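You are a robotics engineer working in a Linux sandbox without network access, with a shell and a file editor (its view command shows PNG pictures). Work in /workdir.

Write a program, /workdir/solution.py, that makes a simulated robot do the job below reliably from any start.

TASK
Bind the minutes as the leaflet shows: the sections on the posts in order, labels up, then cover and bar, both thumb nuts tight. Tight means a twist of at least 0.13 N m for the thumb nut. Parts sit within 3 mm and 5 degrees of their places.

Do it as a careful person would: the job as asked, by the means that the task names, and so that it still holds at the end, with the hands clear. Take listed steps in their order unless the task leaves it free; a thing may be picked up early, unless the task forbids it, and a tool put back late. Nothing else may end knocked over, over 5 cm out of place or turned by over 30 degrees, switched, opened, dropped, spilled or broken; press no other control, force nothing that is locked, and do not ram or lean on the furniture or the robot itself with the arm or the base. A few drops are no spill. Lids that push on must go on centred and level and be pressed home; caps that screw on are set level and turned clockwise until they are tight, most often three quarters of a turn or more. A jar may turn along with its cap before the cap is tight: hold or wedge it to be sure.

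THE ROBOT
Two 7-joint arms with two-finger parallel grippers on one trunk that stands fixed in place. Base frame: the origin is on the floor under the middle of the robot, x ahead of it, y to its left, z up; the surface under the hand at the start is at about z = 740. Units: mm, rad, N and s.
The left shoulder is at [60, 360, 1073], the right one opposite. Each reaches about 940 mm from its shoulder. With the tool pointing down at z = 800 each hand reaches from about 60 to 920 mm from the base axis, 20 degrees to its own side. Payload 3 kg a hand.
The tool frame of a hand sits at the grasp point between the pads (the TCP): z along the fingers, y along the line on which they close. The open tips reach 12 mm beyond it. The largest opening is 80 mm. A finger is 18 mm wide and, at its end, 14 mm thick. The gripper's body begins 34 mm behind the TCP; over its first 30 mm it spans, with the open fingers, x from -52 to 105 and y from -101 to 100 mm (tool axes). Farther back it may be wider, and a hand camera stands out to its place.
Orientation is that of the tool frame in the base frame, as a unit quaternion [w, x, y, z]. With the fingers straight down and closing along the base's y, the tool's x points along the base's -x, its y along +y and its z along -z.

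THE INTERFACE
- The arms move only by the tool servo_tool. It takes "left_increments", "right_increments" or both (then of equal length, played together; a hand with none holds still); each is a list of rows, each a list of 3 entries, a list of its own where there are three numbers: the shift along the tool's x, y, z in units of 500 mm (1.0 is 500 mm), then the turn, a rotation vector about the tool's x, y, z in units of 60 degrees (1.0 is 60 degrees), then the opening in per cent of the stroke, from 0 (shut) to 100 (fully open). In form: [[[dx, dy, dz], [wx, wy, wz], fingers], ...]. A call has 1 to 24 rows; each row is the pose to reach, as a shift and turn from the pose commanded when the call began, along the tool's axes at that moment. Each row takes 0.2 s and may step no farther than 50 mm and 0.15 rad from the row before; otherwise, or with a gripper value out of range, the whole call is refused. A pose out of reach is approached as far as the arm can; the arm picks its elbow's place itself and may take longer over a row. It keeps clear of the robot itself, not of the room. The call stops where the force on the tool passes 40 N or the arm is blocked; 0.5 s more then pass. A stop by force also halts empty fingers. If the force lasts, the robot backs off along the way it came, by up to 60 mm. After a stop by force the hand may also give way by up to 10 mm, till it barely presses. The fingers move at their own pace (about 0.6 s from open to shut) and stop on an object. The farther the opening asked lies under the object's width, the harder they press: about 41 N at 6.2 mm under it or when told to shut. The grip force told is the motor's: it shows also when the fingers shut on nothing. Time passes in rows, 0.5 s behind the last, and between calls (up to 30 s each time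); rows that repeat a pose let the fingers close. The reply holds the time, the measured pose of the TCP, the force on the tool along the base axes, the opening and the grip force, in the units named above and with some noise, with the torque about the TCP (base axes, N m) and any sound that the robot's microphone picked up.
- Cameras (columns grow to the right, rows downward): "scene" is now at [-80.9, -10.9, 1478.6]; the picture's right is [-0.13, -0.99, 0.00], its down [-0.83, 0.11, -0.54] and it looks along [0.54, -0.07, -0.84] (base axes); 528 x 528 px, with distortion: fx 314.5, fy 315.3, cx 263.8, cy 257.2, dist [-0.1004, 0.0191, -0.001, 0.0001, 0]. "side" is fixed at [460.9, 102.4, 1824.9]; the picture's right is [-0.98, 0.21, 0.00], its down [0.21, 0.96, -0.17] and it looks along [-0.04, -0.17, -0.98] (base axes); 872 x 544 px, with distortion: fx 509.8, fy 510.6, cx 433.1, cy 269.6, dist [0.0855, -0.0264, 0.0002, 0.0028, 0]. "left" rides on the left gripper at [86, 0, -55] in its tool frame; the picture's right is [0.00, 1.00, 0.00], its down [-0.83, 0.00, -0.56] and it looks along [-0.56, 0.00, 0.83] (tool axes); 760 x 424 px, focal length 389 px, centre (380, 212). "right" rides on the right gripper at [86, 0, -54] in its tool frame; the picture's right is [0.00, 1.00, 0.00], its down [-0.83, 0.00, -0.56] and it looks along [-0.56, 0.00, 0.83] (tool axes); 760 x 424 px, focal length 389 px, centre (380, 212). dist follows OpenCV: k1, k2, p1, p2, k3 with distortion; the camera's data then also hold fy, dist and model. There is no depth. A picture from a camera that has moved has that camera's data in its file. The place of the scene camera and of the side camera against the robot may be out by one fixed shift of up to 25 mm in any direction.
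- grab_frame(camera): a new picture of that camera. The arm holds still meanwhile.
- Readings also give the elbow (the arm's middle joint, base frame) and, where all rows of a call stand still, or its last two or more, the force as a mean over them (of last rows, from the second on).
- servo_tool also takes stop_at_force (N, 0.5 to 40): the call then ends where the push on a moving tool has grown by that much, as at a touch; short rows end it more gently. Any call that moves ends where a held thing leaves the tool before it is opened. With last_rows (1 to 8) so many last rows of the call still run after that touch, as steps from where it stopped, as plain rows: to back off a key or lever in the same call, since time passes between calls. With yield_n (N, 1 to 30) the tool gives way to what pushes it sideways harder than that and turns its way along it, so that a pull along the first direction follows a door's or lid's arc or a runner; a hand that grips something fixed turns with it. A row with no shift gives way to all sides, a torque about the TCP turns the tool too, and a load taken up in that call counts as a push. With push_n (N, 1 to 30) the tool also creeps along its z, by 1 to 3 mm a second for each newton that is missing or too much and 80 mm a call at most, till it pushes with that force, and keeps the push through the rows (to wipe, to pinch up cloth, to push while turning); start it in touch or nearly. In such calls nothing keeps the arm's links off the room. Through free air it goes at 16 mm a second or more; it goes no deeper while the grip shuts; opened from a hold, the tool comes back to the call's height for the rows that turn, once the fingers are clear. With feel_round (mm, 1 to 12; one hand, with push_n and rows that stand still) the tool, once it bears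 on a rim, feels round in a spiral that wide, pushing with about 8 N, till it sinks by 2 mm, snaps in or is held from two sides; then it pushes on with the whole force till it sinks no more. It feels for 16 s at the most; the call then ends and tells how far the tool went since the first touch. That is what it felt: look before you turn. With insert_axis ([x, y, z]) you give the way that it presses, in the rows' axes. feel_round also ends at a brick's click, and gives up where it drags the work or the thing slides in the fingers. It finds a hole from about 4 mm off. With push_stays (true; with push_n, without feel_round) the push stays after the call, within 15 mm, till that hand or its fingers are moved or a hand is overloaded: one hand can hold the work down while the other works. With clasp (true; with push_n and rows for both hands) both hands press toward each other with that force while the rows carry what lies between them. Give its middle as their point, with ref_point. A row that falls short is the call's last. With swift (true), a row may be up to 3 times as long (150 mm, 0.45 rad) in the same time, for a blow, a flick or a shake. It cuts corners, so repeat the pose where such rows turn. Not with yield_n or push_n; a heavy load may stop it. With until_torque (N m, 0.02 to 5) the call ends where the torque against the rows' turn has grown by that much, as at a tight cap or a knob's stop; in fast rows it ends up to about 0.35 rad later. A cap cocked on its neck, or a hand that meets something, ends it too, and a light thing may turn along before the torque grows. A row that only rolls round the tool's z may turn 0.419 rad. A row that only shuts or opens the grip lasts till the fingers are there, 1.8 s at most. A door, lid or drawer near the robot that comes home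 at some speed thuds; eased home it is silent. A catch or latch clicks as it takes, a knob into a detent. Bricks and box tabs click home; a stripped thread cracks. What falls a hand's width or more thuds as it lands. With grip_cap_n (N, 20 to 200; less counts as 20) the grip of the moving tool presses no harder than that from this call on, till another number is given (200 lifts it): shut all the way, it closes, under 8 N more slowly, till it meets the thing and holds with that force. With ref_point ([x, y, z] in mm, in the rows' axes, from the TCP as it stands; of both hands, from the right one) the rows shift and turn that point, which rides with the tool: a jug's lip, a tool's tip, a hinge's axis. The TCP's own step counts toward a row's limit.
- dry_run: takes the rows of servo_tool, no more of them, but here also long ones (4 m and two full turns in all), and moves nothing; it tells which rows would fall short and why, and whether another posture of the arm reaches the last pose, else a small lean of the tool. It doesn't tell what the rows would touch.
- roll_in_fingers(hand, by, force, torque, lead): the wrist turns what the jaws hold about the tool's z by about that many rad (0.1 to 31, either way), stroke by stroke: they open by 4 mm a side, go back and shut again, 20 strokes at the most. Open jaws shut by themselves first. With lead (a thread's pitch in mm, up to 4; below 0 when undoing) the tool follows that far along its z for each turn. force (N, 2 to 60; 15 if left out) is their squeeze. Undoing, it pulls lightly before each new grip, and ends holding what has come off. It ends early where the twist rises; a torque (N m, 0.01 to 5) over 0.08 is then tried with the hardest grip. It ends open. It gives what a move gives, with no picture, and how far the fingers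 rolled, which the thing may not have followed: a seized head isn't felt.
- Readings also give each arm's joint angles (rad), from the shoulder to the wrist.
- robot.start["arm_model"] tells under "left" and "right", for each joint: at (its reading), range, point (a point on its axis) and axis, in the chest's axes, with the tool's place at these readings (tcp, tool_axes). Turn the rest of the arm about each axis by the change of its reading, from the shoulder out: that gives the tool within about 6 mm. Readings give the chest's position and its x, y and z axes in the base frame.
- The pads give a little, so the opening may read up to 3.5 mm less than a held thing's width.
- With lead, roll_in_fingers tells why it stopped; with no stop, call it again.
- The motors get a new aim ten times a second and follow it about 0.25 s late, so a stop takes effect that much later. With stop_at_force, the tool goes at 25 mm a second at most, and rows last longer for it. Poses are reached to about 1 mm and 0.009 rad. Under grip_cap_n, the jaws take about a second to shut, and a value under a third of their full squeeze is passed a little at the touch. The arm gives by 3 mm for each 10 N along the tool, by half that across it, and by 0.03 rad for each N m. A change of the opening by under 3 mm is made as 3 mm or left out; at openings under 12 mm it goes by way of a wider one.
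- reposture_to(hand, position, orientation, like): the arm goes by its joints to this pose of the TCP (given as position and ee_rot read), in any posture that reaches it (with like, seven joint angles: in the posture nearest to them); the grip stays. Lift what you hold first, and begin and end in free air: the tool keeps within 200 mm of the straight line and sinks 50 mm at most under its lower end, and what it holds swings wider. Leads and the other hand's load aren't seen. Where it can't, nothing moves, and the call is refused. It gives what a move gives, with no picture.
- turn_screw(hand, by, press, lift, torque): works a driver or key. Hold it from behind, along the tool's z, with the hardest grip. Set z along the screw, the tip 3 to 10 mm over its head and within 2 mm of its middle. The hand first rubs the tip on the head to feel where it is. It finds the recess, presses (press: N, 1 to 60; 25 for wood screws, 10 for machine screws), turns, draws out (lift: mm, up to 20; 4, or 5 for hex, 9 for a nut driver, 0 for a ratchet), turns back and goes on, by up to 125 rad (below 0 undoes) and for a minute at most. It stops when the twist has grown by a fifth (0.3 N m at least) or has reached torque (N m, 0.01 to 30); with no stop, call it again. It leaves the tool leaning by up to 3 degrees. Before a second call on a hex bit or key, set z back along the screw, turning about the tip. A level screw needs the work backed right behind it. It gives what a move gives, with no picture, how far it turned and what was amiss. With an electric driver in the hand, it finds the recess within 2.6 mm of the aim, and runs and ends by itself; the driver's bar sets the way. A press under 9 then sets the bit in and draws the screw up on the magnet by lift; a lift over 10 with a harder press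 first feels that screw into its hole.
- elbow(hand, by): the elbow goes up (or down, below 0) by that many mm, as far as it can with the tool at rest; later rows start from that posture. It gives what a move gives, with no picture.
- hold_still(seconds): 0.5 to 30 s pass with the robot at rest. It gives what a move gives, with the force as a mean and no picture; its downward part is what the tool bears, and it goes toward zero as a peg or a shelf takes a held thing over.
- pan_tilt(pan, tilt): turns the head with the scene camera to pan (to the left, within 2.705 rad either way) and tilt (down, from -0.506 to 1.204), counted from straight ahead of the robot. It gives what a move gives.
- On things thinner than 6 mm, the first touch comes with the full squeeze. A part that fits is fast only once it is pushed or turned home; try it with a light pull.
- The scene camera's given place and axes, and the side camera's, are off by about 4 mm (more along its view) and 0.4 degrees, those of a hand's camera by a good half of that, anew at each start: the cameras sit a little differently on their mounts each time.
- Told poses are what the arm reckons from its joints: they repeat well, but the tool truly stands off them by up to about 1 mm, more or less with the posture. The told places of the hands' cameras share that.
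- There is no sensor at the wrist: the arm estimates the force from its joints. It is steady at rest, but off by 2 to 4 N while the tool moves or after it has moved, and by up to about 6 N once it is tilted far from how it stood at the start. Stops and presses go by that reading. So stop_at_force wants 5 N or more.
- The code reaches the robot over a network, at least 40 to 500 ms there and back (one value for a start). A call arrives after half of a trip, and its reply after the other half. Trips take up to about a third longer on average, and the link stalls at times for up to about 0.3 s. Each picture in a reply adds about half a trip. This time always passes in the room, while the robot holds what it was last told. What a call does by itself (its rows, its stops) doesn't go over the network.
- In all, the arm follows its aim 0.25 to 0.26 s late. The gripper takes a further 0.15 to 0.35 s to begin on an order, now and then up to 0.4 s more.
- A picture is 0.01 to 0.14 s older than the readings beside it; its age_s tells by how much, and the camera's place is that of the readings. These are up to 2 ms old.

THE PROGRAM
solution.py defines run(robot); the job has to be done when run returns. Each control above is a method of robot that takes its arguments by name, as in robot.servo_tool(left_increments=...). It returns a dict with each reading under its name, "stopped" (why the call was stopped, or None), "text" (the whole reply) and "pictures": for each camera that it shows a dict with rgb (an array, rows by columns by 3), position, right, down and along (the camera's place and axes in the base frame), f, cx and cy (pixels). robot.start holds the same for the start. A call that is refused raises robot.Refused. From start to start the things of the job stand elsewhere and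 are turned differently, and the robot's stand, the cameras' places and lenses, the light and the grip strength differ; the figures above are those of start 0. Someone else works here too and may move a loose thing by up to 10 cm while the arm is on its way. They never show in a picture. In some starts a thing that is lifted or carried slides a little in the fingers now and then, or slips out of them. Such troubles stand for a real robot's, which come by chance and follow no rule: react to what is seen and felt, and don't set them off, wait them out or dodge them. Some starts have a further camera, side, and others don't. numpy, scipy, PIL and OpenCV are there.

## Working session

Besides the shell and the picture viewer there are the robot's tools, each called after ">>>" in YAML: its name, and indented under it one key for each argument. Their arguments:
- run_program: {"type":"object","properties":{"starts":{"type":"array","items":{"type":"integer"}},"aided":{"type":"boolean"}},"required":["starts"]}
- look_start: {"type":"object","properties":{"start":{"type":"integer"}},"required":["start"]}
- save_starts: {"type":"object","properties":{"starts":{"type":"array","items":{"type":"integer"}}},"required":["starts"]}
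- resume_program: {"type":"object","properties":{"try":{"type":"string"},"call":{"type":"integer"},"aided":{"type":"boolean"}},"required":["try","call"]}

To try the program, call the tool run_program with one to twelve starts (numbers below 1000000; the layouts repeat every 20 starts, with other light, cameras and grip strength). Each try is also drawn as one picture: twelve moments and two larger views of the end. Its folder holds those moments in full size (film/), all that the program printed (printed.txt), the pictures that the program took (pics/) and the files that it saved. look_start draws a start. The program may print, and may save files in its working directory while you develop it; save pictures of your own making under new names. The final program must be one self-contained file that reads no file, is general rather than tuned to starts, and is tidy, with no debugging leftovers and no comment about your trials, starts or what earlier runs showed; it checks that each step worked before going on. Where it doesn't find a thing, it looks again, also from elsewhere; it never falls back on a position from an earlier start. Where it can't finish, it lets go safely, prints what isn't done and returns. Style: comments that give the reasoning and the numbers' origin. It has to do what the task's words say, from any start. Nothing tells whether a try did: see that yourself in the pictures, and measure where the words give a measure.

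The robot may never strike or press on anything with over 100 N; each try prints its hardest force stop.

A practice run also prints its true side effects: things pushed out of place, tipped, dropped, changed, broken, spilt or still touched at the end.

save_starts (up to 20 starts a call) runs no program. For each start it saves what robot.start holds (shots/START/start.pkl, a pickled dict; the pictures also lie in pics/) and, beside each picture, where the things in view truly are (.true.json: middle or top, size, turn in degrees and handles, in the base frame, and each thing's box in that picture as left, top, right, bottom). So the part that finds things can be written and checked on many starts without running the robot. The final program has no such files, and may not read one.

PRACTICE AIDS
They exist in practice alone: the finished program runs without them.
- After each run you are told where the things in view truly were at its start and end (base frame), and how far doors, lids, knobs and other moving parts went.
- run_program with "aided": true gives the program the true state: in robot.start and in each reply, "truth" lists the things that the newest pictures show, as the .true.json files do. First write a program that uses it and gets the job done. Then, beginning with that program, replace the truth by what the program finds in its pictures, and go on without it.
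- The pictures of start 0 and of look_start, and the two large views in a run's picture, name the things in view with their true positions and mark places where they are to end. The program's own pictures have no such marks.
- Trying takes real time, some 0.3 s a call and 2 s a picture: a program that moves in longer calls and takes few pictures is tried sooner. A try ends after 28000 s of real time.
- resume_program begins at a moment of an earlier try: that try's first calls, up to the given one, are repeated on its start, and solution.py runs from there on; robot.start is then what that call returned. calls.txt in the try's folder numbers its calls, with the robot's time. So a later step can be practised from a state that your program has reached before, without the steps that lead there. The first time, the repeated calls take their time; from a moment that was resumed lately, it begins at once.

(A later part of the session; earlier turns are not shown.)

```bash
cd /workdir && cat src/a_core.py
```

```text
import cv2
import numpy as np
from scipy import ndimage
from scipy.optimize import least_squares, linear_sum_assignment
from scipy.spatial.transform import Rotation

X, Y, Z = np.eye(3)
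DOWN = np.diag([-1.0, 1.0, -1.0])   # fingers down, closing along y, camera toward the robot

# Sizes of the kit in mm, as measured from pictures. Heights count from the board's top.
BOARD_T = 9.0
BOARD_Z = 740.0 + BOARD_T           # on the table; refined from the post tips
PLATE = (216.0, 152.0)              # back and cover: along the spine, across it
PLATE_T, SECTION_T = 3.0, 5.0
SECTION_LENGTH, SECTION_HEIGHT = 210.0, 150.0
HOLE_TO_EDGE = 138.0                # from the line of the holes to the far edge, in all sheets
POST_TO_SPINE, POST_GAP, POST_H = 14.0, 80.0, 50.0
POST_R, POST_TOP_R, POST_CHAMFER = 2.5, 1.6, 1.4
HOLE_R = 2.8
BAR, BAR_T, BAR_TOP = (180.0, 20.0), 4.0, 16.0
NUT_R, NUT_H, NUT_HOLE_R = 12.0, 14.0, 2.5
TAB_WIDTH, TAB_HEIGHT, TAB_T = 35.0, 11.0, 2.0
SLOT_PITCH, RACK_FACE = 39.0, 8.0   # the rack's face counts from its first slot
LEAFLET_NORMAL = np.array([-0.82, 0.0, 0.57])   # it leans back by 35 degrees
SECTIONS = 6
PAIR = np.array([[-POST_GAP / 2, 0, 0], [POST_GAP / 2, 0, 0]])   # two posts or holes, from their middle


class Trouble(Exception):
    """A step failed in a way that the program cannot mend."""


class Dropped(Exception):
    """What a hand held has slipped out of it."""


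# ---------------------------------------------------------------- geometry

def rot(axis, degrees):
    return Rotation.from_rotvec(np.radians(degrees) * np.asarray(axis, float)).as_matrix()


def unit(v):
    return np.asarray(v, float) / np.linalg.norm(v)


def yaw_of(axes):
    return float(np.degrees(np.arctan2(axes[1, 0], axes[0, 0])))


def angle_between(R0, R1):
    return float(np.linalg.norm(Rotation.from_matrix(R0.T @ R1).as_rotvec()))


class Frame:
    """A level frame: an origin and a turn about the vertical, in degrees."""

    def __init__(self, origin, yaw=0.0):
        self.origin, self.yaw = np.array(origin, float), float(yaw)
        self.R = rot(Z, yaw)

    def at(self, x, y=0.0, z=0.0):
        return self.origin + self.R @ np.array([x, y, z], float)

    def points(self, local):
        return self.origin + np.asarray(local, float) @ self.R.T

    def local(self, p):
        return (np.asarray(p, float) - self.origin) @ self.R


# ---------------------------------------------------------------- pictures

def tint(rgb):
    """Log of red and of blue over green: a colour apart from its brightness."""
    rgb = np.log(np.asarray(rgb, np.float32) + 4.0)
    return rgb[..., ::2] - rgb[..., 1:2]


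class View:
    """One picture with its camera. `mount` corrects the told place (3 mm, 3 rad, camera axes)."""

    def __init__(self, picture, mount=np.zeros(6)):
        self.picture = picture
        self.rgb = np.asarray(picture["rgb"], np.float32)
        self.smooth = cv2.GaussianBlur(self.rgb, (0, 0), 0.6)
        self.red, self.blue = np.moveaxis(tint(self.smooth), -1, 0)
        self.light = self.smooth.mean(-1)
        self.f = np.array([picture["f"], picture.get("fy", picture["f"])], float)
        self.c = np.array([picture["cx"], picture["cy"]], float) - 0.5   # pixel centres
        self.told_axes = np.array([picture[k] for k in ("right", "down", "along")], float).T
        self.told_position = np.array(picture["position"], float)
        self.set_mount(mount)

    def set_mount(self, mount):
        self.position = self.told_position + self.told_axes @ mount[:3]
        self.axes = self.told_axes @ Rotation.from_rotvec(mount[3:]).as_matrix()

    def project(self, points):
        q = (np.asarray(points, float) - self.position) @ self.axes
        return q[..., :2] / np.maximum(q[..., 2:], 1e-3) * self.f + self.c

    def ray(self, pixels):
        q = (np.asarray(pixels, float) - self.c) / self.f
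        return np.concatenate([q, np.ones(q.shape[:-1] + (1,))], -1) @ self.axes.T

    def on_plane(self, pixels, point, normal=Z):
        d = self.ray(pixels)
        return self.position + d * ((point - self.position) @ normal / (d @ normal))[..., None]

    def sample(self, points, image=None):
        """Colours at 3D points (an array of rows by columns); NaN outside the picture."""
        uv = self.project(points).astype(np.float32)
        return cv2.remap(self.rgb if image is None else image, uv[..., 0], uv[..., 1],
                         cv2.INTER_LINEAR, borderValue=(np.nan,) * 4)


# ---------------------------------------------------------------- arms

CAMERA_AT = np.array([86.0, 0.0, -55.0])                    # in the tool frame
CAMERA_AXES = rot(Y, -34.2) @ rot(Z, 90)                    # right, down, along in the tool frame


def camera_pose(eye, target, right):
    """The tool pose that puts the hand camera at `eye`, looking at `target`."""
    along = unit(np.asarray(target, float) - eye)
    right = unit(right - along * (right @ along))
    R = np.array([right, np.cross(along, right), along]).T @ CAMERA_AXES.T
    return eye - R @ CAMERA_AT, R


class Arm:
    """One arm. Rows count from the commanded pose, so that pose is tracked beside the measured one."""

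    def __init__(self, robot, side):
        self.robot, self.side = robot, side
        self.mount, self.holding = np.zeros(6), False
        self.read(robot.start)
        self.sync()
        self.asked = float(np.clip(self.opening, 0, 80))

    def read(self, reply):
        w, x, y, z = reply[self.side + "_ee_rot"]
        self.R_now = Rotation.from_quat([x, y, z, w]).as_matrix()
        self.p_now = np.array(reply[self.side + "_position"], float)
        self.force = np.array(reply[self.side + "_force"], float)
        self.opening = float(reply[self.side + "_opening"])
        self.reply = reply
        return reply

    def sync(self):
        self.p, self.R = self.p_now.copy(), self.R_now.copy()

    def rows(self, poses, openings):
        return [[(self.R.T @ (p - self.p) / 500).tolist(),
                 (Rotation.from_matrix(self.R.T @ R).as_rotvec() / (np.pi / 3)).tolist(),
                 opening / 0.8] for (p, R), opening in zip(poses, openings)]

    def play(self, poses, openings=None, **options):
        """Runs poses as rows; returns why it stopped, or None."""
        openings = [self.asked] * len(poses) if openings is None else list(openings)
        for i in range(0, len(poses), 24):
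            part = poses[i:i + 24]
            rows = self.rows(part, openings[i:i + 24])
            self.read(self.robot.servo_tool(**{self.side + "_increments": rows}, **options))
            self.p, self.R = np.array(part[-1][0], float), part[-1][1]
            self.asked = float(openings[i:i + 24][-1])
            if self.holding and (self.opening < 1.0 or "left the tool" in (self.reply["stopped"] or "")):
                self.holding = False
                self.sync()
                raise Dropped
            # The arm gives by 3 mm for 10 N; what is beyond that, it could not reach.
            short = (np.linalg.norm(self.p_now - self.p) > 3 + 0.3 * np.linalg.norm(self.force)
                     or angle_between(self.R_now, self.R) > 0.08)
            if self.reply["stopped"] or short:
                self.sync()
                return self.reply["stopped"] or "fell short"
        return None

    def steps(self, way, step, turn):
        poses, (p0, R0) = [], (self.p, self.R)
        for p, R in way:
            w = Rotation.from_matrix(R0.T @ R).as_rotvec()
            n = max(1, int(np.ceil(max(np.linalg.norm(p - p0) / step, np.linalg.norm(w) / turn))))
            poses += [(p0 + (p - p0) * k / n, R0 @ Rotation.from_rotvec(w * k / n).as_matrix())
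                      for k in range(1, n + 1)]
            p0, R0 = p, R
        return poses

    def follow(self, way, step=40.0, turn=0.13, settle=0, **options):
        """Straight lines through (position, orientation) pairs; `settle` repeats the last row."""
        poses = self.steps(way, step, turn)
        return self.play(poses + poses[-1:] * settle, **options)

    def go(self, p, R=None, **options):
        return self.follow([(np.array(p, float), self.R if R is None else R)], **options)

    def travel(self, p, R, height, exact=True, **options):
        """Up to `height` if it is lower, over, and down to the pose. If `exact`, it has to get there."""
        top = max(height, p[2])
        way = [(np.r_[self.p[:2], top], self.R)] if self.p[2] < top - 1 else []
        stopped = self.follow(way + [(np.r_[p[:2], top], R), (np.array(p, float), R)], **options)
        if stopped and self.go(p, R, step=20.0, settle=2) and exact:
            raise Trouble(f"the {self.side} hand did not get to {np.round(p)}: {stopped}")

    def reaches(self, p, R):
        reply = self.robot.dry_run(**{self.side + "_increments": self.rows([(p, R)], [self.asked])})
        return "short" not in reply["text"]

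    def raise_elbow(self):
        self.read(self.robot.elbow(hand=self.side, by=150))
        self.sync()

    def lift(self, by, **options):
        return self.go(self.p + by * Z, **options)

    def fingers(self, opening, rows=2, **options):
        return self.play([(self.p, self.R)] * rows, [opening] * rows, **options)

    def grip(self, width):
        """Shuts the fingers. They hold the thing if they stop near its width; the pads give a little."""
        self.fingers(0.0, rows=4)
        self.holding = max(width - 4.0, 1.0) < self.opening < width + 2.0
        return self.holding

    def release(self, opening):
        self.holding = False
        self.fingers(opening, rows=3)

    def open_slowly(self):
        self.holding = False
        self.play([(self.p, self.R)] * 8, np.linspace(8, 80, 8))

    def look(self):
        reply = self.robot.grab_frame(camera=self.side)
        return View(reply["pictures"][self.side], self.mount)
```

```bash
cd /workdir && cat src/d_job.py
```

```text
# ---------------------------------------------------------------- the job

HIGH = 1120.0           # a hand at this height clears the leaflet, the tallest thing here
CARRY = 326.0           # over the board: a hanging sheet's foot is then 15 mm over the other tabs
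CARRY_LOW = 200.0       # the same where only the rack's 40 mm plates are in its way
LOW = 90.0              # over the board: fingertips and a held nut clear the posts and their nuts
ROOM = 300.0            # from the posts to the rack, for the tilted hand and its wrist
NEAR = 235.0            # the same, so that a fallen sheet reaches from the rack on to the stack
HOOK_TILT = 35.0        # steeper, a hole's rim slides off the post's flat top
SHEET_GRIP = 9.0        # from a sheet's edge in to the TCP: the whole pad is on it
NUT_GRIP = 2.5          # from a nut's top up to the TCP; the fingertips stay 4 mm over the board
TIGHT = 0.13            # N m, as the task asks
FINGER, FINGER_TIP = (18.0, 14.0), 12.0     # a fingertip's width and thickness; its end beyond the TCP
ACROSS = rot(Z, -90) @ DOWN                 # fingers down, closing along x, camera on the left
# The hand as boxes in the tool frame: the fingertips (open by 40 mm), the fingers and the body.
HAND = np.array([[[-9, -34, -34], [9, 34, 12]], [[-14, -50, -99], [14, 50, -12]],
                 [[-52, -101, -300], [105, 101, -34]]])


def size_of(colour):
    return PLATE if colour == "navy" else (SECTION_LENGTH, SECTION_HEIGHT)


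def thickness_of(colour):
    return PLATE_T if colour == "navy" else SECTION_T


class Bench:
    """What is known of the things on the board, and how it is found out."""

    def __init__(self, robot):
        self.robot = robot
        self.left, self.right = Arm(robot, "left"), Arm(robot, "right")
        self.floor = BOARD_Z        # height of the board's top
        self.tops = ["navy"]        # colour of the uppermost sheet on the posts; two while in doubt
        self.stack = PLATE_T        # height of the sheets on the posts, with the back
        self.posts = None           # frame between the two tips; its y points to the spine
        self.home = None            # where that frame was at first
        self.rack = None            # frame on the board, in the slot nearest to the binder
        self.slots = {}             # colour: (frame on the top edge, x of the tab), while in the rack
        self.rests = None           # frame on the bar's top while it lay on its rests
        self.bar = None             # the same frame, as long as the bar is loose
        self.nuts = []              # tops of the loose nuts
        self.nut_on = [False, False]

    def look_from(self, arm, eye, target, right=Y, height=0.0, **options):
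        """A picture tells its own place, so it does no harm if the arm falls a little short."""
        arm.travel(*camera_pose(np.array(eye, float), target, right), height, exact=False, **options)
        return arm.look()

    def park(self, arm):
        """Far enough out that the other hand is free over the whole board."""
        y = self.home.origin[1] if self.home else 0.0
        arm.travel(np.array([420.0, y + 400 if arm is self.left else y - 600, HIGH]), DOWN, HIGH, exact=False)

    def board(self, x, y, z=0.0):
        """A point over the board, counted from the posts' first place."""
        return self.home.at(x, y, z - POST_H)

    # ------------------------------------------------------------ the binder

    def find_binder(self):
        """Finds the binder from high above, by the sheet on top."""
        self.park(self.right)
        near = np.array([480.0, 80.0]) if self.posts is None else self.posts.at(0, -60)[:2]
        for x, y in near + [(0, 0), (0, -140), (120, -20), (-100, -20), (0, 140)]:
            view = self.look_from(self.left, [x - 100, y, self.floor + 480], [x, y, self.floor], height=HIGH)
            for colour in self.tops:
                spine = find_spine(view, colour, self.floor + self.stack)
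                if spine is not None:
                    self.posts = Frame(spine.at(0, -POST_TO_SPINE, POST_H - self.stack), spine.yaw)
                    return
        raise Trouble("the binder is not in sight")

    def watch_pose(self):
        """From here the left camera looks along the holes of a tilted sheet, clear of the right hand."""
        return camera_pose(self.posts.at(0, 118, 130), self.posts.at(0, -12, 0), self.posts.R @ X)

    def feel_tips(self, P):
        """Steep views leave the height in doubt by 2 mm, so two fingertips rest on the posts' tips."""
        hand = self.left
        hand.asked = POST_GAP - FINGER[1]
        hand.travel(P.at(0, 0, FINGER_TIP + 8), P.R @ ACROSS, P.origin[2] + 45)
        hand.lift(-12, step=3.0, settle=2)
        height, touched = hand.p_now[2] - FINGER_TIP, hand.p_now[2] - hand.p[2] > 0.8
        hand.asked = 80.0
        hand.lift(40)
        return height if touched else None

    def calibrate(self):
        """The left camera sits some mm off its told place, and the posts want half a mm. Seen from
        four sides, the two tips tell both where they are and where the camera is."""
        P, views = self.posts, []
        for p, R in ((P.at(15, 0, 45), P.R @ DOWN), (P.at(0, -15, 45), P.R @ ACROSS),
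                     (P.at(-15, 0, 45), P.R @ rot(Z, -150) @ DOWN), self.watch_pose()):
            self.left.travel(p, R, P.origin[2] + (45 if views else 150), exact=False, settle=3)
            views.append(self.left.look())

        def tips_at(q):
            for view in views:
                view.set_mount(q[:6])
            return Frame(q[6:9], q[9]).points(PAIR)

        def miss(q, height, doubt):
            tips = tips_at(q)
            seen = np.ravel([view.project(tips) - at for view, at in zip(views, pixels)])
            # In units of what is to be expected: 0.5 px, and 2.5 mm and 0.004 rad for the mount.
            return np.r_[seen / 0.5, q[:3] / 2.5, q[3:6] / 0.004, (q[8] - height) / doubt]

        def solve(q, height, doubt):
            return least_squares(miss, q, x_scale="jac", loss="soft_l1", f_scale=2.0, args=(height, doubt))
        # The second round seeks the tips only where the first puts them; that mends a false find.
        q = np.r_[self.left.mount, P.origin, P.yaw]
        for reach in (8.0, 3.0):
            tips = tips_at(q)
            pixels = [[find_tip(view, top, reach)[0] for top in tips] for view in views]
            fit = solve(q, P.origin[2], 2.0)
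            q = fit.x
            print("calibration", q.round(3), np.abs(fit.fun).max().round(1))  # DBG
        height = self.feel_tips(Frame(q[6:9], q[9])) if np.abs(fit.fun).max() < 5 else None
        if height is None:
            return False
        q = solve(q, height, 0.15).x
        print("calibration", q.round(3))  # DBG
        self.left.mount, self.posts, self.floor = q[:6], Frame(q[6:9], q[9]), height - POST_H
        return True

    def see_posts(self, view, reach):
        """Follows the posts as the loose binder shifts. The tips' gap has to give their known height."""
        P = self.posts
        found = [find_tip(view, top, reach, P.R @ X) for top in P.points(PAIR)]
        pixels = np.array([pixel for pixel, _ in found])
        seen, turn = fit_pair(view, pixels, P.origin, P.R)
        print("posts", (seen - P.origin).round(1), round(turn, 2), [round(s, 2) for _, s in found])  # DBG
        if min(score for _, score in found) < 0.45 or abs(seen[2] - P.origin[2]) > 1.2 or abs(turn) > reach:
            return False
        self.posts = Frame(view.on_plane(pixels, P.origin).mean(0), P.yaw + turn)
        return True

    def measure_posts(self, reach=5.0):
        """Measures the posts from the watching pose, and returns that picture."""
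        for attempt, (x, y) in enumerate(((0, 118), (0, 70), (0, 118), (30, 90), (-30, 118))):
            if attempt in (2, 4):
                self.find_binder()
            P = self.posts
            view = self.look_from(self.left, P.at(x, y, 130), P.at(x, y - 130), P.R @ X, P.origin[2] + 45, settle=3)
            if self.see_posts(view, 12.0 if attempt else reach):
                return view
        raise Trouble("the posts are not in sight")

    # ------------------------------------------------------------ leaflet and rack

    def leaflet_foot(self):
        """The leaflet stands behind the board, whose far edge is 125 mm from the binder's middle."""
        return Frame(self.board(140, 0), self.home.yaw)

    def read_order(self):
        for x, y, z in ((-85, -50, 410), (-120, 20, 440), (-120, -120, 440), (-160, -50, 480)):
            view = self.look_from(self.left, self.board(x, y, z), self.board(295, y, 150), self.home.R @ Y,
                                  self.floor + 300)
            order = read_leaflet(view, self.leaflet_foot())
            if order:
                return order
        raise Trouble("the leaflet could not be read")

    def read_rack(self):
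        """Which colour stands in which slot. The cover is in the slot that shows no white pages."""
        guess = Frame(self.board(-15, -320, SECTION_HEIGHT), self.home.yaw)
        for x, y in ((-110, 200), (-60, 160), (-140, 240), (-25, 200), (-110, 100)):
            view = self.look_from(self.right, guess.at(x, y, 255), guess.at(5, y - 190), guess.R @ Y, HIGH)
            edges = find_edges(view, guess)
            if len(edges) < SECTIONS:
                continue
            first = edges[0]
            local = first.local([edge.origin for edge in edges])
            index = np.round(-local[:, 1] / SLOT_PITCH).astype(int)
            if np.abs(local[:, 1] + index * SLOT_PITCH).max() > 8 or index[-1] > SECTIONS:
                continue
            middle = np.median(local[:, 0])
            edges = [Frame(first.at(middle, y), first.yaw) for y in local[:, 1]]
            colours, tabs = zip(*(face_and_tab(view, edge) for edge in edges))
            gaps = hue_gaps(*np.transpose(colours))[:, :SECTIONS]
            which, names = linear_sum_assignment(np.nan_to_num(gaps, nan=180.0) ** 2)
            print("rack", edges[0].origin, first.yaw, gaps[which, names].round(), np.array(tabs))  # DBG
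            if gaps[which, names].max() < 40:
                self.slots = {list(HUES)[n]: (edges[k], tabs[k]) for k, n in zip(which, names)}
                free = min(set(range(SECTIONS + 1)) - set(index))
                self.slots["navy"] = Frame(first.at(middle, -free * SLOT_PITCH, 2), first.yaw), None
                self.rack = Frame(first.at(middle, 0, -SECTION_HEIGHT), first.yaw)
                return
        raise Trouble("the sections in the rack could not be told apart")

    # ------------------------------------------------------------ bar and nuts

    def survey_left(self):
        """Views of the board's left part, where the bar and the nuts lie; each from a new place."""
        self.left.asked = 80.0
        for x, y, z in ((-15, 150, 430), (40, 220, 380), (40, 60, 380), (-60, 220, 400), (-60, -40, 430)):
            yield self.look_from(self.left, self.board(x - 70, y, z), self.board(x, y), self.home.R @ Y,
                                 self.floor + 200)

    def look_close(self, point, R):
        """A picture from 50 mm short of a grip. Parts and posts are all measured from this offset,
        so what is left of the camera's error is the same for both and drops out."""
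        self.left.travel(point + R @ [-20, 0, -50], R, self.floor + LOW, settle=3)
        return self.left.look()

    def find_bar(self):
        """The bar is the strip with two dark holes; the board's edge can look like it, but has none."""
        for view in self.survey_left():
            for z in (BAR_TOP, self.stack + BAR_T):
                for strip in find_bars(view, self.floor + z):
                    holes = [find_hole(view, hole, 4.0) for hole in strip.points(PAIR)]
                    print("strip", strip.origin, strip.yaw, [round(s, 2) for _, s in holes])  # DBG
                    if min(score for _, score in holes) > 0.55:
                        self.bar = strip
                        return view
        raise Trouble("the bar is not in sight")

    def find_nuts(self):
        """Seeks the loose nuts; one that has fallen may lie on the binder."""
        self.nuts = []
        for view in self.survey_left():
            for top in find_nuts(view, self.floor + NUT_H):
                raised = view.on_plane(view.project(top), top + self.stack * Z)
                x, y, _ = self.posts.local(raised)
                if abs(x) < PLATE[0] / 2 and -HOLE_TO_EDGE < y < POST_TO_SPINE:
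                    top = raised
                known = self.nuts + [tip for tip, on in zip(self.posts.points(PAIR), self.nut_on) if on]
                if all(np.linalg.norm((top - other)[:2]) > 1.5 * NUT_R for other in known):
                    self.nuts.append(top)
            if len(self.nuts) >= self.nut_on.count(False):
                return
        if not self.nuts:
            raise Trouble("no loose thumb nut is in sight")

    def see_nut(self, view, guess):
        """The top of the nut near `guess`, or None. Its size in the picture tells whether it lies
        lower, beside the board."""
        top = min(find_nuts(view, guess[2]) or [guess], key=lambda top: np.linalg.norm(top - guess))
        top, score = fit_nut(view, top, 6.0)
        lower, lower_score = fit_nut(view, view.on_plane(view.project(top), guess - BOARD_T * Z), 2.0)
        if lower_score > score + 0.03:
            top, score = lower, lower_score
        print("nut", top - guess, round(score, 2))  # DBG
        return top if score > 0.3 and np.linalg.norm(top - guess) < 20 else None

    def obstacles(self, others):
        """Points on top of what stands on and behind the board, with the nuts at `others`."""
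        def grid(xs, ys, z):
            return [[x, y, z] for x in np.arange(xs[0], xs[1] + 1, 4.0) for y in np.arange(ys[0], ys[1] + 1, 4.0)]
        points = [self.posts.points(grid((-108, 108), (-138, 14), self.stack - POST_H))]
        points += [circle(tip + 4 * Z, NUT_R) if on else circle(tip, POST_R)
                   for tip, on in zip(self.posts.points(PAIR), self.nut_on)]
        points += [circle(top, NUT_R) for top in others]
        points += [self.rests.points(grid((x - 6, x + 6), (-30, 30), -BAR_T)) for x in (-65, 65)]
        if self.bar is not None:
            points.append(self.bar.points(grid((-90, 90), (-10, 10), 0)))
        page = [[0.7 * (z + BOARD_T), y, z] for y in range(-400, 401, 20) for z in range(0, 260, 10)]
        return np.vstack(points + [self.leaflet_foot().points(page)])

    def nut_grips(self, top, others):
        """Orientations of the hand for gripping a nut, the roomiest and plainest first."""
        points, ranked = self.obstacles(others), []
        points = points[points[:, 2] > top[2] - NUT_H + 2]      # not what it lies on
        for yaw in range(-165, 16, 15):
            for lean in (0, -8, 8, -15, 15):
                R = self.home.R @ rot(Z, yaw) @ DOWN @ rot(Y, lean)
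                q = (points - top - NUT_GRIP * Z) @ R
                room = min(np.maximum(low - q, q - high).max(1).min() for low, high in HAND)
                ranked.append((min(room, 12.0) - 0.25 * abs(lean) - 0.01 * abs(yaw), R))
        return [R for _, R in sorted(ranked, key=lambda entry: -entry[0])]
```

```bash
cd /workdir && cat src/e_fallen.py
```

```text
class Swing:
    """Poses in which one pad of the open hand turns a sheet up about its other edge. `rim` is a
    point under the edge that rises, `out` points there in the sheet's plane, and `gap` is the free
    height under it. The hand's camera is to be on the side `camera`."""

    def __init__(self, rim, out, normal, length, gap, camera):
        self.rim, self.out, self.length, self.side = rim, out, length, np.cross(out, normal)
        up = unit(Z - self.side[2] * self.side)
        self.outward = np.cross(up, self.side)
        x = self.side * np.sign(self.side @ camera)
        self.R = np.column_stack([x, np.cross(x, up), -up])
        # Half of the gap is for the leaning fingertip's own thickness, half for its depth under the rim.
        self.lean = np.degrees(np.arcsin(np.clip(gap / 2 / FINGER[1], 0.05, 0.5)))
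        self.depth = np.clip(max(gap / 2, gap - FINGER[1] / 2), 0.0, 10.0)
        # From this rise on, the shutting finger's 40 mm bring the sheet in line with the hand.
        self.last = max(90 - 35 - np.degrees(40 / length + np.arcsin(out @ up)), 25.0)

    def pose(self, rise, squeeze=0.0):
        """Friction has to carry the rim till the pad is a ramp under it; so long it is squeezed."""
        lean = rot(self.side, -np.interp(rise, (5, 22), (self.lean, 35)))
        depth, out, R = np.interp(rise, (15, 30), (self.depth, 15)), rot(self.side, rise) @ self.out, lean @ self.R
        rim = self.rim + self.length * (out - self.out) + SECTION_T * np.sin(np.radians(rise)) * self.outward
        return rim - squeeze * (rise < 20) * out + (depth - FINGER_TIP) * R[:, 2] - 40 * lean @ self.outward, R


class Taking(Bench):
    """Getting hold of a sheet by its top edge: in the rack, or where it has fallen."""

    def shift_binder(self, room):
        """The back lies loose. Two fingertips push it by its posts till these stand `room` from
        the rack, or as near to that as the bar's rests allow. Returns whether they had to."""
        for pushes in range(3):
            P, hand, way = self.posts, self.left, self.rack.R @ Y
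            distance = min(room - self.rack.local(P.origin)[1], (self.rests.origin - P.origin) @ way - 48)
            if abs(distance) < 20:
                return pushes > 0
            side = np.sign(distance)
            low, touch = self.stack - POST_H + FINGER_TIP + 12, side * (FINGER[0] / 2 + POST_R)
            hand.asked = POST_GAP - FINGER[1]
            hand.travel(P.at(0, -touch - 8 * side, low), P.R @ ACROSS, P.origin[2] + 45)
            hand.go(P.origin + (distance - touch) * way + low * Z, self.rack.R @ ACROSS, step=8.0)
            self.posts = Frame(hand.p + touch * way - low * Z, self.rack.yaw)
            hand.follow([(hand.p - 8 * side * way, hand.R), (hand.p - 8 * side * way + 80 * Z, hand.R)])
            hand.asked = 80.0
            self.measure_posts(8.0)
        raise Trouble("the binder does not slide")

    def pinch(self, at, upright, thickness):
        """Comes down over a sheet's edge with the TCP to the frame `at`, and shuts the fingers.
        A sheet that leans is first pushed till the TCP is at `upright`."""
        hand = self.right
        hand.asked = 22.0                       # the open fingers then fit between the neighbours
        hand.travel(at.at(0, 0, 44), at.R @ DOWN, self.floor + CARRY)
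        if not hand.go(at.origin, step=15.0, settle=1, stop_at_force=15):
            if np.linalg.norm(upright - at.origin) > 3:
                hand.go(upright, step=5.0, settle=1, stop_at_force=6)
            if hand.grip(thickness):
                return True
        hand.release(22.0)
        hand.lift(50)
        return False

    def beside_tab(self, colour):
        """The x on a sheet's top edge nearest to its middle where the fingers clear the tab."""
        tab, clear = self.slots[colour][1], (TAB_WIDTH + FINGER[0]) / 2 + 6
        return 0.0 if tab is None or abs(tab) > clear else tab - np.sign(tab or 1) * clear

    def see_edge(self, colour, guess):
        """The frame on a standing sheet's top edge, seen from straight above, or None."""
        self.right.asked = 80.0
        for x, reach_x, reach_y in ((-100, 0, 10), (-60, 110, 14)):
            view = self.look_from(self.right, guess.at(x, 0, 255), guess.at(5), guess.R @ Y, self.floor + CARRY)
            seen, score = find_edge(view, guess, reach_x, reach_y, colour == "navy")
            print("edge", guess.local(seen.origin).round(1), round(score, 2))  # DBG
            if score > 0.4:
                return seen
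        return None

    def take_from_slot(self, colour):
        """Returns the grip, or None. A grip is the TCP's x along the top edge and its depth under it."""
        edge, x = self.see_edge(colour, self.slots[colour][0]), self.beside_tab(colour)
        if edge is None:
            return None
        at = Frame(edge.at(x, 0, -SHEET_GRIP), edge.yaw)
        return (x, SHEET_GRIP) if self.pinch(at, at.origin, thickness_of(colour)) else None

    # ------------------------------------------------------------ after a slip

    def find_sheet(self, colour):
        """The middle of a loose sheet's upper face, its axes, and whether its label shows."""
        rack, whole, small = self.rack, [], []
        self.left.asked = 80.0
        for k, (eye, y, right) in enumerate((((0, 300, 260), 80, X), ((-60, 200, 430), 90, Y), ((-60, 20, 430), -40, Y),
                                             ((0, 110, 330), -170, X), ((-60, -50, 450), -170, Y))):
            view = self.look_from(self.left, rack.at(*eye), rack.at(0, y), rack.R @ right, self.floor + 260, settle=2)
            rim = sheet_rim(view, colour, self.leaflet_foot())
            if len(rim) > 8:
                (whole if len(rim) > 50 else small).append((view, rim))
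            print("rim", len(rim))  # DBG
            if len(small) >= 2 and colour != "navy":            # hidden by its neighbours but for its tab
                tab = triangulate([view for view, _ in small], [rim.mean(0) for _, rim in small])
                print("sheet tab", rack.local(tab))  # DBG
                if abs(rack.local(tab)[2] - SECTION_HEIGHT) < 15:
                    middle = tab - rack.R @ [self.slots[colour][1], 0, (SECTION_HEIGHT + TAB_HEIGHT) / 2]
                    return middle, rack.R @ rot(X, 90), True
            if k >= 2 and len(whole) >= 2:
                middle, axes, share = fit_sheet(*zip(*whole), size_of(colour))
                print("sheet", len(whole), rack.local(middle), axes[:, 0], axes[:, 2], round(share, 2))  # DBG
                lowest = middle[2] - abs(axes[2, 1]) * SECTION_HEIGHT / 2
                if share > (0.65 if k == 2 else 0.45) and lowest > self.floor - 15:
                    return middle, axes, np.mean([shows_label(view, middle, axes) for view, _ in whole]) > 0.3
        raise Trouble(f"the {colour} sheet is not in sight")

    def standing(self, but):
        """Where the other sheets stand in the rack, along its y."""
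        return [self.rack.local(edge.origin)[1] for colour, (edge, _) in self.slots.items() if colour != but]

    def take_leaning(self, colour, foot, up, yaw):
        """Takes a sheet that stands in or by the rack. Where it leans on another, only its tab is free."""
        height = size_of(colour)[1]
        foot[2] = self.floor if foot[2] < self.floor + 20 else foot[2]
        edge = Frame(foot + height * up, yaw)
        self.park(self.left)
        crowded = any(abs(self.rack.local(edge.origin)[1] - y) < 28 for y in self.standing(colour))
        if crowded:
            x, depth, thickness = self.slots[colour][1], -TAB_HEIGHT - 3, TAB_T
        else:
            edge = self.see_edge(colour, edge) or edge
            x, depth, thickness = self.beside_tab(colour), SHEET_GRIP, thickness_of(colour)
        # The open fingers stand astride the middle of the strip that they reach over.
        strip = (FINGER_TIP + depth - TAB_HEIGHT * crowded) / 2
        at = Frame(edge.at(x) - strip * up + (strip - depth) * Z, edge.yaw)
        upright = edge.at(x) - height * up + (height - depth) * Z
        return (x, depth) if self.pinch(at, upright, thickness) else None

    def drag(self, spot, normal, goal):
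        """Two fingertips press on a sheet at the frame `spot`, and take that to the frame `goal`."""
        hand, clear = self.left, 10 + FINGER[0] / 2 * abs(normal[1] / normal[2])
        hand.asked = 50.0
        hand.travel(spot.at(0, 0, FINGER_TIP + clear), spot.R @ ACROSS, self.floor + CARRY_LOW)
        hand.lift(-25, step=4.0, stop_at_force=5)
        hand.go(np.r_[goal.origin[:2], hand.p[2]], goal.R @ ACROSS, step=5.0, turn=0.05, push_n=6, stop_at_force=15)
        hand.sync()
        hand.asked = 80.0
        hand.go(hand.p_now + 70 * Z)

    def tip_up(self, hand, swing, thickness, push):
        """One pad pushes a lying sheet, by `push` at most, till its other edge is stopped. Then it
        turns the sheet up, the fingers shut, and the hand rises. Returns whether it holds the sheet."""
        hand.asked = 80.0
        (start, R), outward = swing.pose(0), swing.outward
        hand.travel(start + 8 * outward + 12 * Z, R, self.floor + CARRY, settle=2)
        hand.lift(-13, step=3.0, settle=2, stop_at_force=15)
        print("down", hand.p_now - start, hand.force, swing.lean, swing.depth)  # DBG
        over = max(hand.p_now[2] - start[2], 0.0) * Z           # off what the fingertip has met
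        hand.go(start + 8 * outward + over, settle=2)
        stopped = hand.go(start - push * outward + over, step=2.0, stop_at_force=8)
        print("touch", stopped and stopped[:30], hand.p_now - start, hand.force)  # DBG
        swing.rim = swing.rim + over + ((hand.p_now - start) @ outward) * outward
        hand.follow([swing.pose(rise, 1.2) for rise in (0, 0, 0, 2, 5, 10, 15, 22, swing.last)], step=3.0, turn=0.03)
        if not hand.grip(thickness):
            hand.release(80.0)
        print("tipped", hand.opening, hand.force)  # DBG
        hand.go(hand.p + 20 * outward + 70 * Z, step=15.0)
        return hand.holding

    def put_on_stack(self, colour, middle, axes):
        """Takes a sheet that lies on or against the rack by its near end, and lays it on the stack."""
        rack, P, length, thickness = self.rack, self.posts, size_of(colour)[0], thickness_of(colour)
        y = rack.local(middle)[1]
        hand, other, camera = (self.left, self.right, Y) if y > 0 else (self.right, self.left, -Y)
        # The finger goes under it between two standing sheets.
        aside = max((0, -10, 10, -20, 20), key=lambda aside: min([16] + [abs(y + aside - at) for at in self.standing(colour)]))
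        rim = middle + axes @ [-length / 2, aside, -thickness]
        self.park(other)
        if self.tip_up(hand, Swing(rim, -axes[:, 0], axes[:, 2], length, rim[2] - self.floor - 6, camera), thickness, 3.0):
            down = Swing(P.at(-length / 2 - 10, aside - 100, self.stack - POST_H), P.R @ -X, Z, length, 40.0, camera)
            hand.travel(*down.pose(down.last), hand.p[2], step=20.0, turn=0.08)
            hand.open_slowly()
            p, R = down.pose(6)
            hand.follow([down.pose(rise) for rise in (30, 22, 15, 6)] + [(p + 25 * down.outward, R)], step=5.0, turn=0.03)
            hand.lift(100)

    def take_from_stack(self, colour, middle, axes, label_up):
        """Returns the grip on a sheet that lies on the stack, or None after a step toward it. Its
        foot needs a stop, the posts if its label is up, else the rack, and its top edge has to overhang."""
        P, height, thickness = self.posts, size_of(colour)[1], thickness_of(colour)
        sheet, out = Frame(middle, yaw_of(axes)), axes[:, 1] * (-1 if label_up else 1)
        goal = Frame(P.at(0, -POST_R - 3 - height / 2 if label_up else RACK_FACE - NEAR + height / 2), P.yaw)
        x, y, _ = goal.local(middle)
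        print("off", np.round([x, y, sheet.yaw - P.yaw], 1))  # DBG
        if abs(x) > 20 or abs(y) > 10 or abs(sheet.yaw - P.yaw) > 4:
            return self.drag(sheet, axes[:, 2], goal)
        if self.shift_binder(ROOM if label_up else NEAR):
            return None
        # The stack's known height tells the rim's better than the pictures do.
        x, foot = self.beside_tab(colour), middle - height / 2 * out
        rim = middle + height / 2 * out - thickness * axes[:, 2] + x * axes[:, 0]
        rise = self.stack * (1 if label_up else height / (-HOLE_TO_EDGE - P.local(foot)[1]))
        rim[2], gap = self.floor + rise, rise if label_up else rise - self.stack
        self.park(self.left)
        hand, swing = self.right, Swing(rim, out, axes[:, 2], height, gap, -X)
        if not self.tip_up(hand, swing, thickness, 40.0):
            return None
        hand.go(np.r_[(hand.p + 40 * swing.outward)[:2], self.floor + CARRY_LOW])
        hand.go(hand.p, sheet.R @ DOWN)
        if not label_up:                        # out of the way of the left hand, which makes room again
            hand.travel(self.rack.at(x, 25, CARRY), self.rack.R @ DOWN, self.floor + CARRY)
        return x, SHEET_GRIP

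    def take_fallen(self, colour, middle, axes, label_up):
        """Returns the grip on a fallen sheet, or None after a step toward it."""
        half, thickness = size_of(colour)[1] / 2, thickness_of(colour)
        up = axes[:, 1] * np.sign(axes[2, 1])
        foot, front = middle - half * up, middle + half * axes[:, 1] - thickness * axes[:, 2]
        if axes[2, 2] < 0.6 and self.rack.local(foot)[1] < 35:
            return self.take_leaning(colour, foot, up, yaw_of(axes))
        if self.posts.local(front)[1] > 10 - HOLE_TO_EDGE and front[2] > self.floor + self.stack - 4:
            return self.take_from_stack(colour, middle, axes, label_up)
        if axes[2, 2] < 0.9 and up[1] < 0:      # it leans on the first section like a ladder: draw out its foot
            spot = Frame(foot + 35 * up, yaw_of(axes))
            return self.drag(spot, axes[:, 2], Frame(self.rack.at(0, 115), self.rack.yaw))
        return self.put_on_stack(colour, middle, axes)
```

```bash
cd /workdir && cat src/f_sheets.py
```

```text
class Threading(Taking):
    """Threading the sheets on the posts."""

    def carry(self, colour, grip):
        """Lifts the held sheet over what stands in its way, no higher, and brings it to the binder."""
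        hand = self.right
        far = max(self.standing(colour), default=-np.inf) - self.rack.local(hand.p)[1]
        hand.go(np.r_[hand.p[:2], self.floor + (CARRY if far > 0 else CARRY_LOW) + SHEET_GRIP - grip[1]], step=25.0)
        past = [(hand.p + self.rack.R @ [0, far + 30, 0], hand.R)] if far > 0 else []
        hand.follow(past + [(self.posts.at(grip[0], -150, CARRY_LOW - POST_H + SHEET_GRIP - grip[1]), self.posts.R @ DOWN)])

    def see_holes(self, view, mouth, axes, thickness, reach):
        """The middle between the held sheet's holes, on its underside, and the sheet's turn."""
        top = mouth + thickness * axes[:, 2]
        found = [find_hole(view, top + axes @ p, reach, axes=axes) for p in PAIR]
        middle, turn = fit_pair(view, np.array([pixel for pixel, _ in found]), top, axes)
        score = min(score for _, score in found)
        print("holes", self.posts.local(middle - thickness * axes[:, 2]).round(1), (middle - top).round(1), round(turn, 2), round(score, 2), self.right.force)  # DBG
        if score < 0.4 or np.linalg.norm(middle - top) > 2 * reach:
            return None, 0.0
        return middle - thickness * axes[:, 2], turn

    def hook(self, grip, thickness):
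        """Sets the holes of the held sheet on the tips, guided by the left camera."""
        P, hand = self.posts, self.right
        axes = P.R @ rot(X, -HOOK_TILT)             # of the sheet: along the spine, to it, its normal
        R = P.R @ rot(X, 90 - HOOK_TILT) @ DOWN
        lever = axes @ [grip[0], grip[1] - HOLE_TO_EDGE, thickness / 2]     # from the holes to the hand
        hand.go(P.at(0, -35, 45) + lever, R)
        # At the first stop the tips still show beside the sheet, in case the binder has moved.
        for k, (y, z) in enumerate(((-8, 20), (1, 4), (1, 4), (1, 4))):
            aim = P.at(0, y, z)
            hand.go(aim + lever, R, step=12.0, settle=3)
            view = self.left.look()
            mouth, turn = self.see_holes(view, aim, axes, thickness, 5.0 if k else 14.0)
            if mouth is None or (k == 0 and not self.see_posts(view, 2.0)):
                return False
            level = rot(axes[:, 2], -turn if abs(turn) > 0.3 else 0.0)
            lever, R = level @ (hand.p - mouth), level @ R
            if k and abs(P.local(mouth)[0]) < 1.0 and abs(turn) < 0.6:
                break
        # Down till the rim rests on the tips, then toward the hand till it drops over them.
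        hand.follow([(P.at(0, 1, -4.4) + lever, R), (P.at(0, -3.1, -5.4) + lever, R)], step=1.5, settle=1)
        mouth, _ = self.see_holes(self.left.look(), P.at(0, -1.8, -2.9), axes, thickness, 3.0)
        # Seated, the tips stand about 3 mm into the holes; with no tip under it the sheet is at 6.
        return mouth is not None and 0.5 < (P.origin - mouth) @ axes[:, 2] < 5.3

    def lower(self, grip):
        """Opens the fingers and lets the sheet's far edge down on the lower one. The sheet turns on
        the tips till it is flat enough to slide down the posts; then the finger is drawn away."""
        P, hand = self.posts, self.right
        hand.open_slowly()
        x = P.local(hand.p)[0]

        def pose(y, z):
            # The edge rests 15 mm from the fingertip. The hand steepens as it sinks, to stay off the board.
            R = P.R @ rot(X, 90 - np.interp(z, (-27, 11, 40), (55, 46, 38))) @ DOWN
            return P.at(x, y - TAB_HEIGHT * (grip[1] < 0), z) + R @ [0, 41, 3], R
        last = self.stack - POST_H + 23             # the finger's corner hangs 20 mm under that point
        way = [pose(-np.interp(z, (-27, 11, 21, 40), (139.5, 137.5, 136.5, 131)), z)
               for z in np.linspace(40, last, 8)]
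        hand.follow(way + [pose(-160, last)], step=4.0, turn=0.03)
        hand.follow([(hand.p + 70 * Z, hand.R), (np.r_[P.at(x, -330)[:2], self.floor + CARRY], P.R @ DOWN)])

    def press_down(self, height):
        """Two fingertips between the posts push down a sheet that has caught on them."""
        P, hand = self.posts, self.left
        hand.asked = 30.0
        hand.travel(P.at(0, 0, FINGER_TIP + 10), P.R @ ACROSS, P.origin[2] + 45)
        hand.go(P.at(0, 0, FINGER_TIP + height - POST_H + 1), step=5.0, stop_at_force=8)
        hand.go(P.at(0, 0, 60))
        hand.asked = 80.0

    def is_threaded(self, colour):
        height = self.stack + thickness_of(colour)
        for attempt in range(2):
            if attempt:
                self.press_down(height)
            try:
                view = self.measure_posts(7.0)
            except Trouble:                     # the sheet may lie over their tips
                return False
            if lies_flat(view, Frame(self.posts.at(0, 0, height - POST_H), self.posts.yaw), colour):
                return True
        return False

    def thread(self, colour, grip):
        """Takes the held sheet to the posts and threads it. Returns whether it lies on them."""
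        hand = self.right
        for _ in range(5):
            self.carry(colour, grip)
            if self.hook(grip, thickness_of(colour)):
                self.lower(grip)
                self.tops = [self.tops[0], colour]
                return self.is_threaded(colour)
            print("HOOK FAILED")  # DBG
            hand.lift(45, step=12.0)
            hand.go(hand.p + self.posts.R @ [0, -30, 40])
            self.measure_posts()
        raise Trouble(f"the holes of the {colour} sheet did not meet the posts")

    def get_ready(self):
        """With a low elbow, the wrist of the tilted hand would come down on the standing sections."""
        self.shift_binder(ROOM)
        self.measure_posts()
        self.right.raise_elbow()

    def mend(self, colour):
        """One step with a sheet that is not where it should be. Returns whether it is on the posts."""
        self.right.release(max(self.right.opening, 22.0))
        self.park(self.right)
        middle, axes, label_up = self.find_sheet(colour)
        print("label up", label_up)  # DBG
        self.left.travel(*self.watch_pose(), self.floor + 260, settle=3)
        self.see_posts(self.left.look(), 12.0)
        threaded = self.posts.at(0, size_of(colour)[1] / 2 - HOLE_TO_EDGE, self.stack + thickness_of(colour) - POST_H)
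        if label_up and np.linalg.norm(middle - threaded) < 4 and axes[2, 2] > 0.999:
            return True
        grip = self.take_fallen(colour, middle, axes, label_up)
        if grip is None:
            return False
        self.get_ready()
        return self.thread(colour, grip)

    def bind(self, colour, first=0):
        for attempt in range(first, 6 if first else 12):
            try:
                if attempt:
                    done = self.mend(colour)
                else:
                    self.get_ready()
                    grip = self.take_from_slot(colour)
                    done = grip is not None and self.thread(colour, grip)
            except Dropped:
                print("DROPPED")  # DBG
                continue
            if done:
                self.tops, self.stack = [colour], self.stack + thickness_of(colour)
                del self.slots[colour]
                return
        raise Trouble(f"the {colour} sheet did not go on the posts")

    def push_home(self):
        """Two fingertips push the filled binder by its spine, back to where it lay."""
        P, hand, way = self.posts, self.left, self.home.R @ Y
        distance, touch = self.home.local(P.origin)[1], POST_TO_SPINE - 2 + FINGER[0] / 2
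        if distance > 10:
            hand.travel(P.at(0, touch + 10, -16), P.R @ ACROSS, P.origin[2] + 45)
            hand.go(P.origin + (touch - distance) * way - 16 * Z, self.home.R @ ACROSS, step=8.0)
            self.posts = Frame(hand.p - touch * way + 16 * Z, self.home.yaw)
            hand.follow([(hand.p + 8 * way, hand.R), (hand.p + 8 * way + 80 * Z, hand.R)])
        self.measure_posts(8.0)
```

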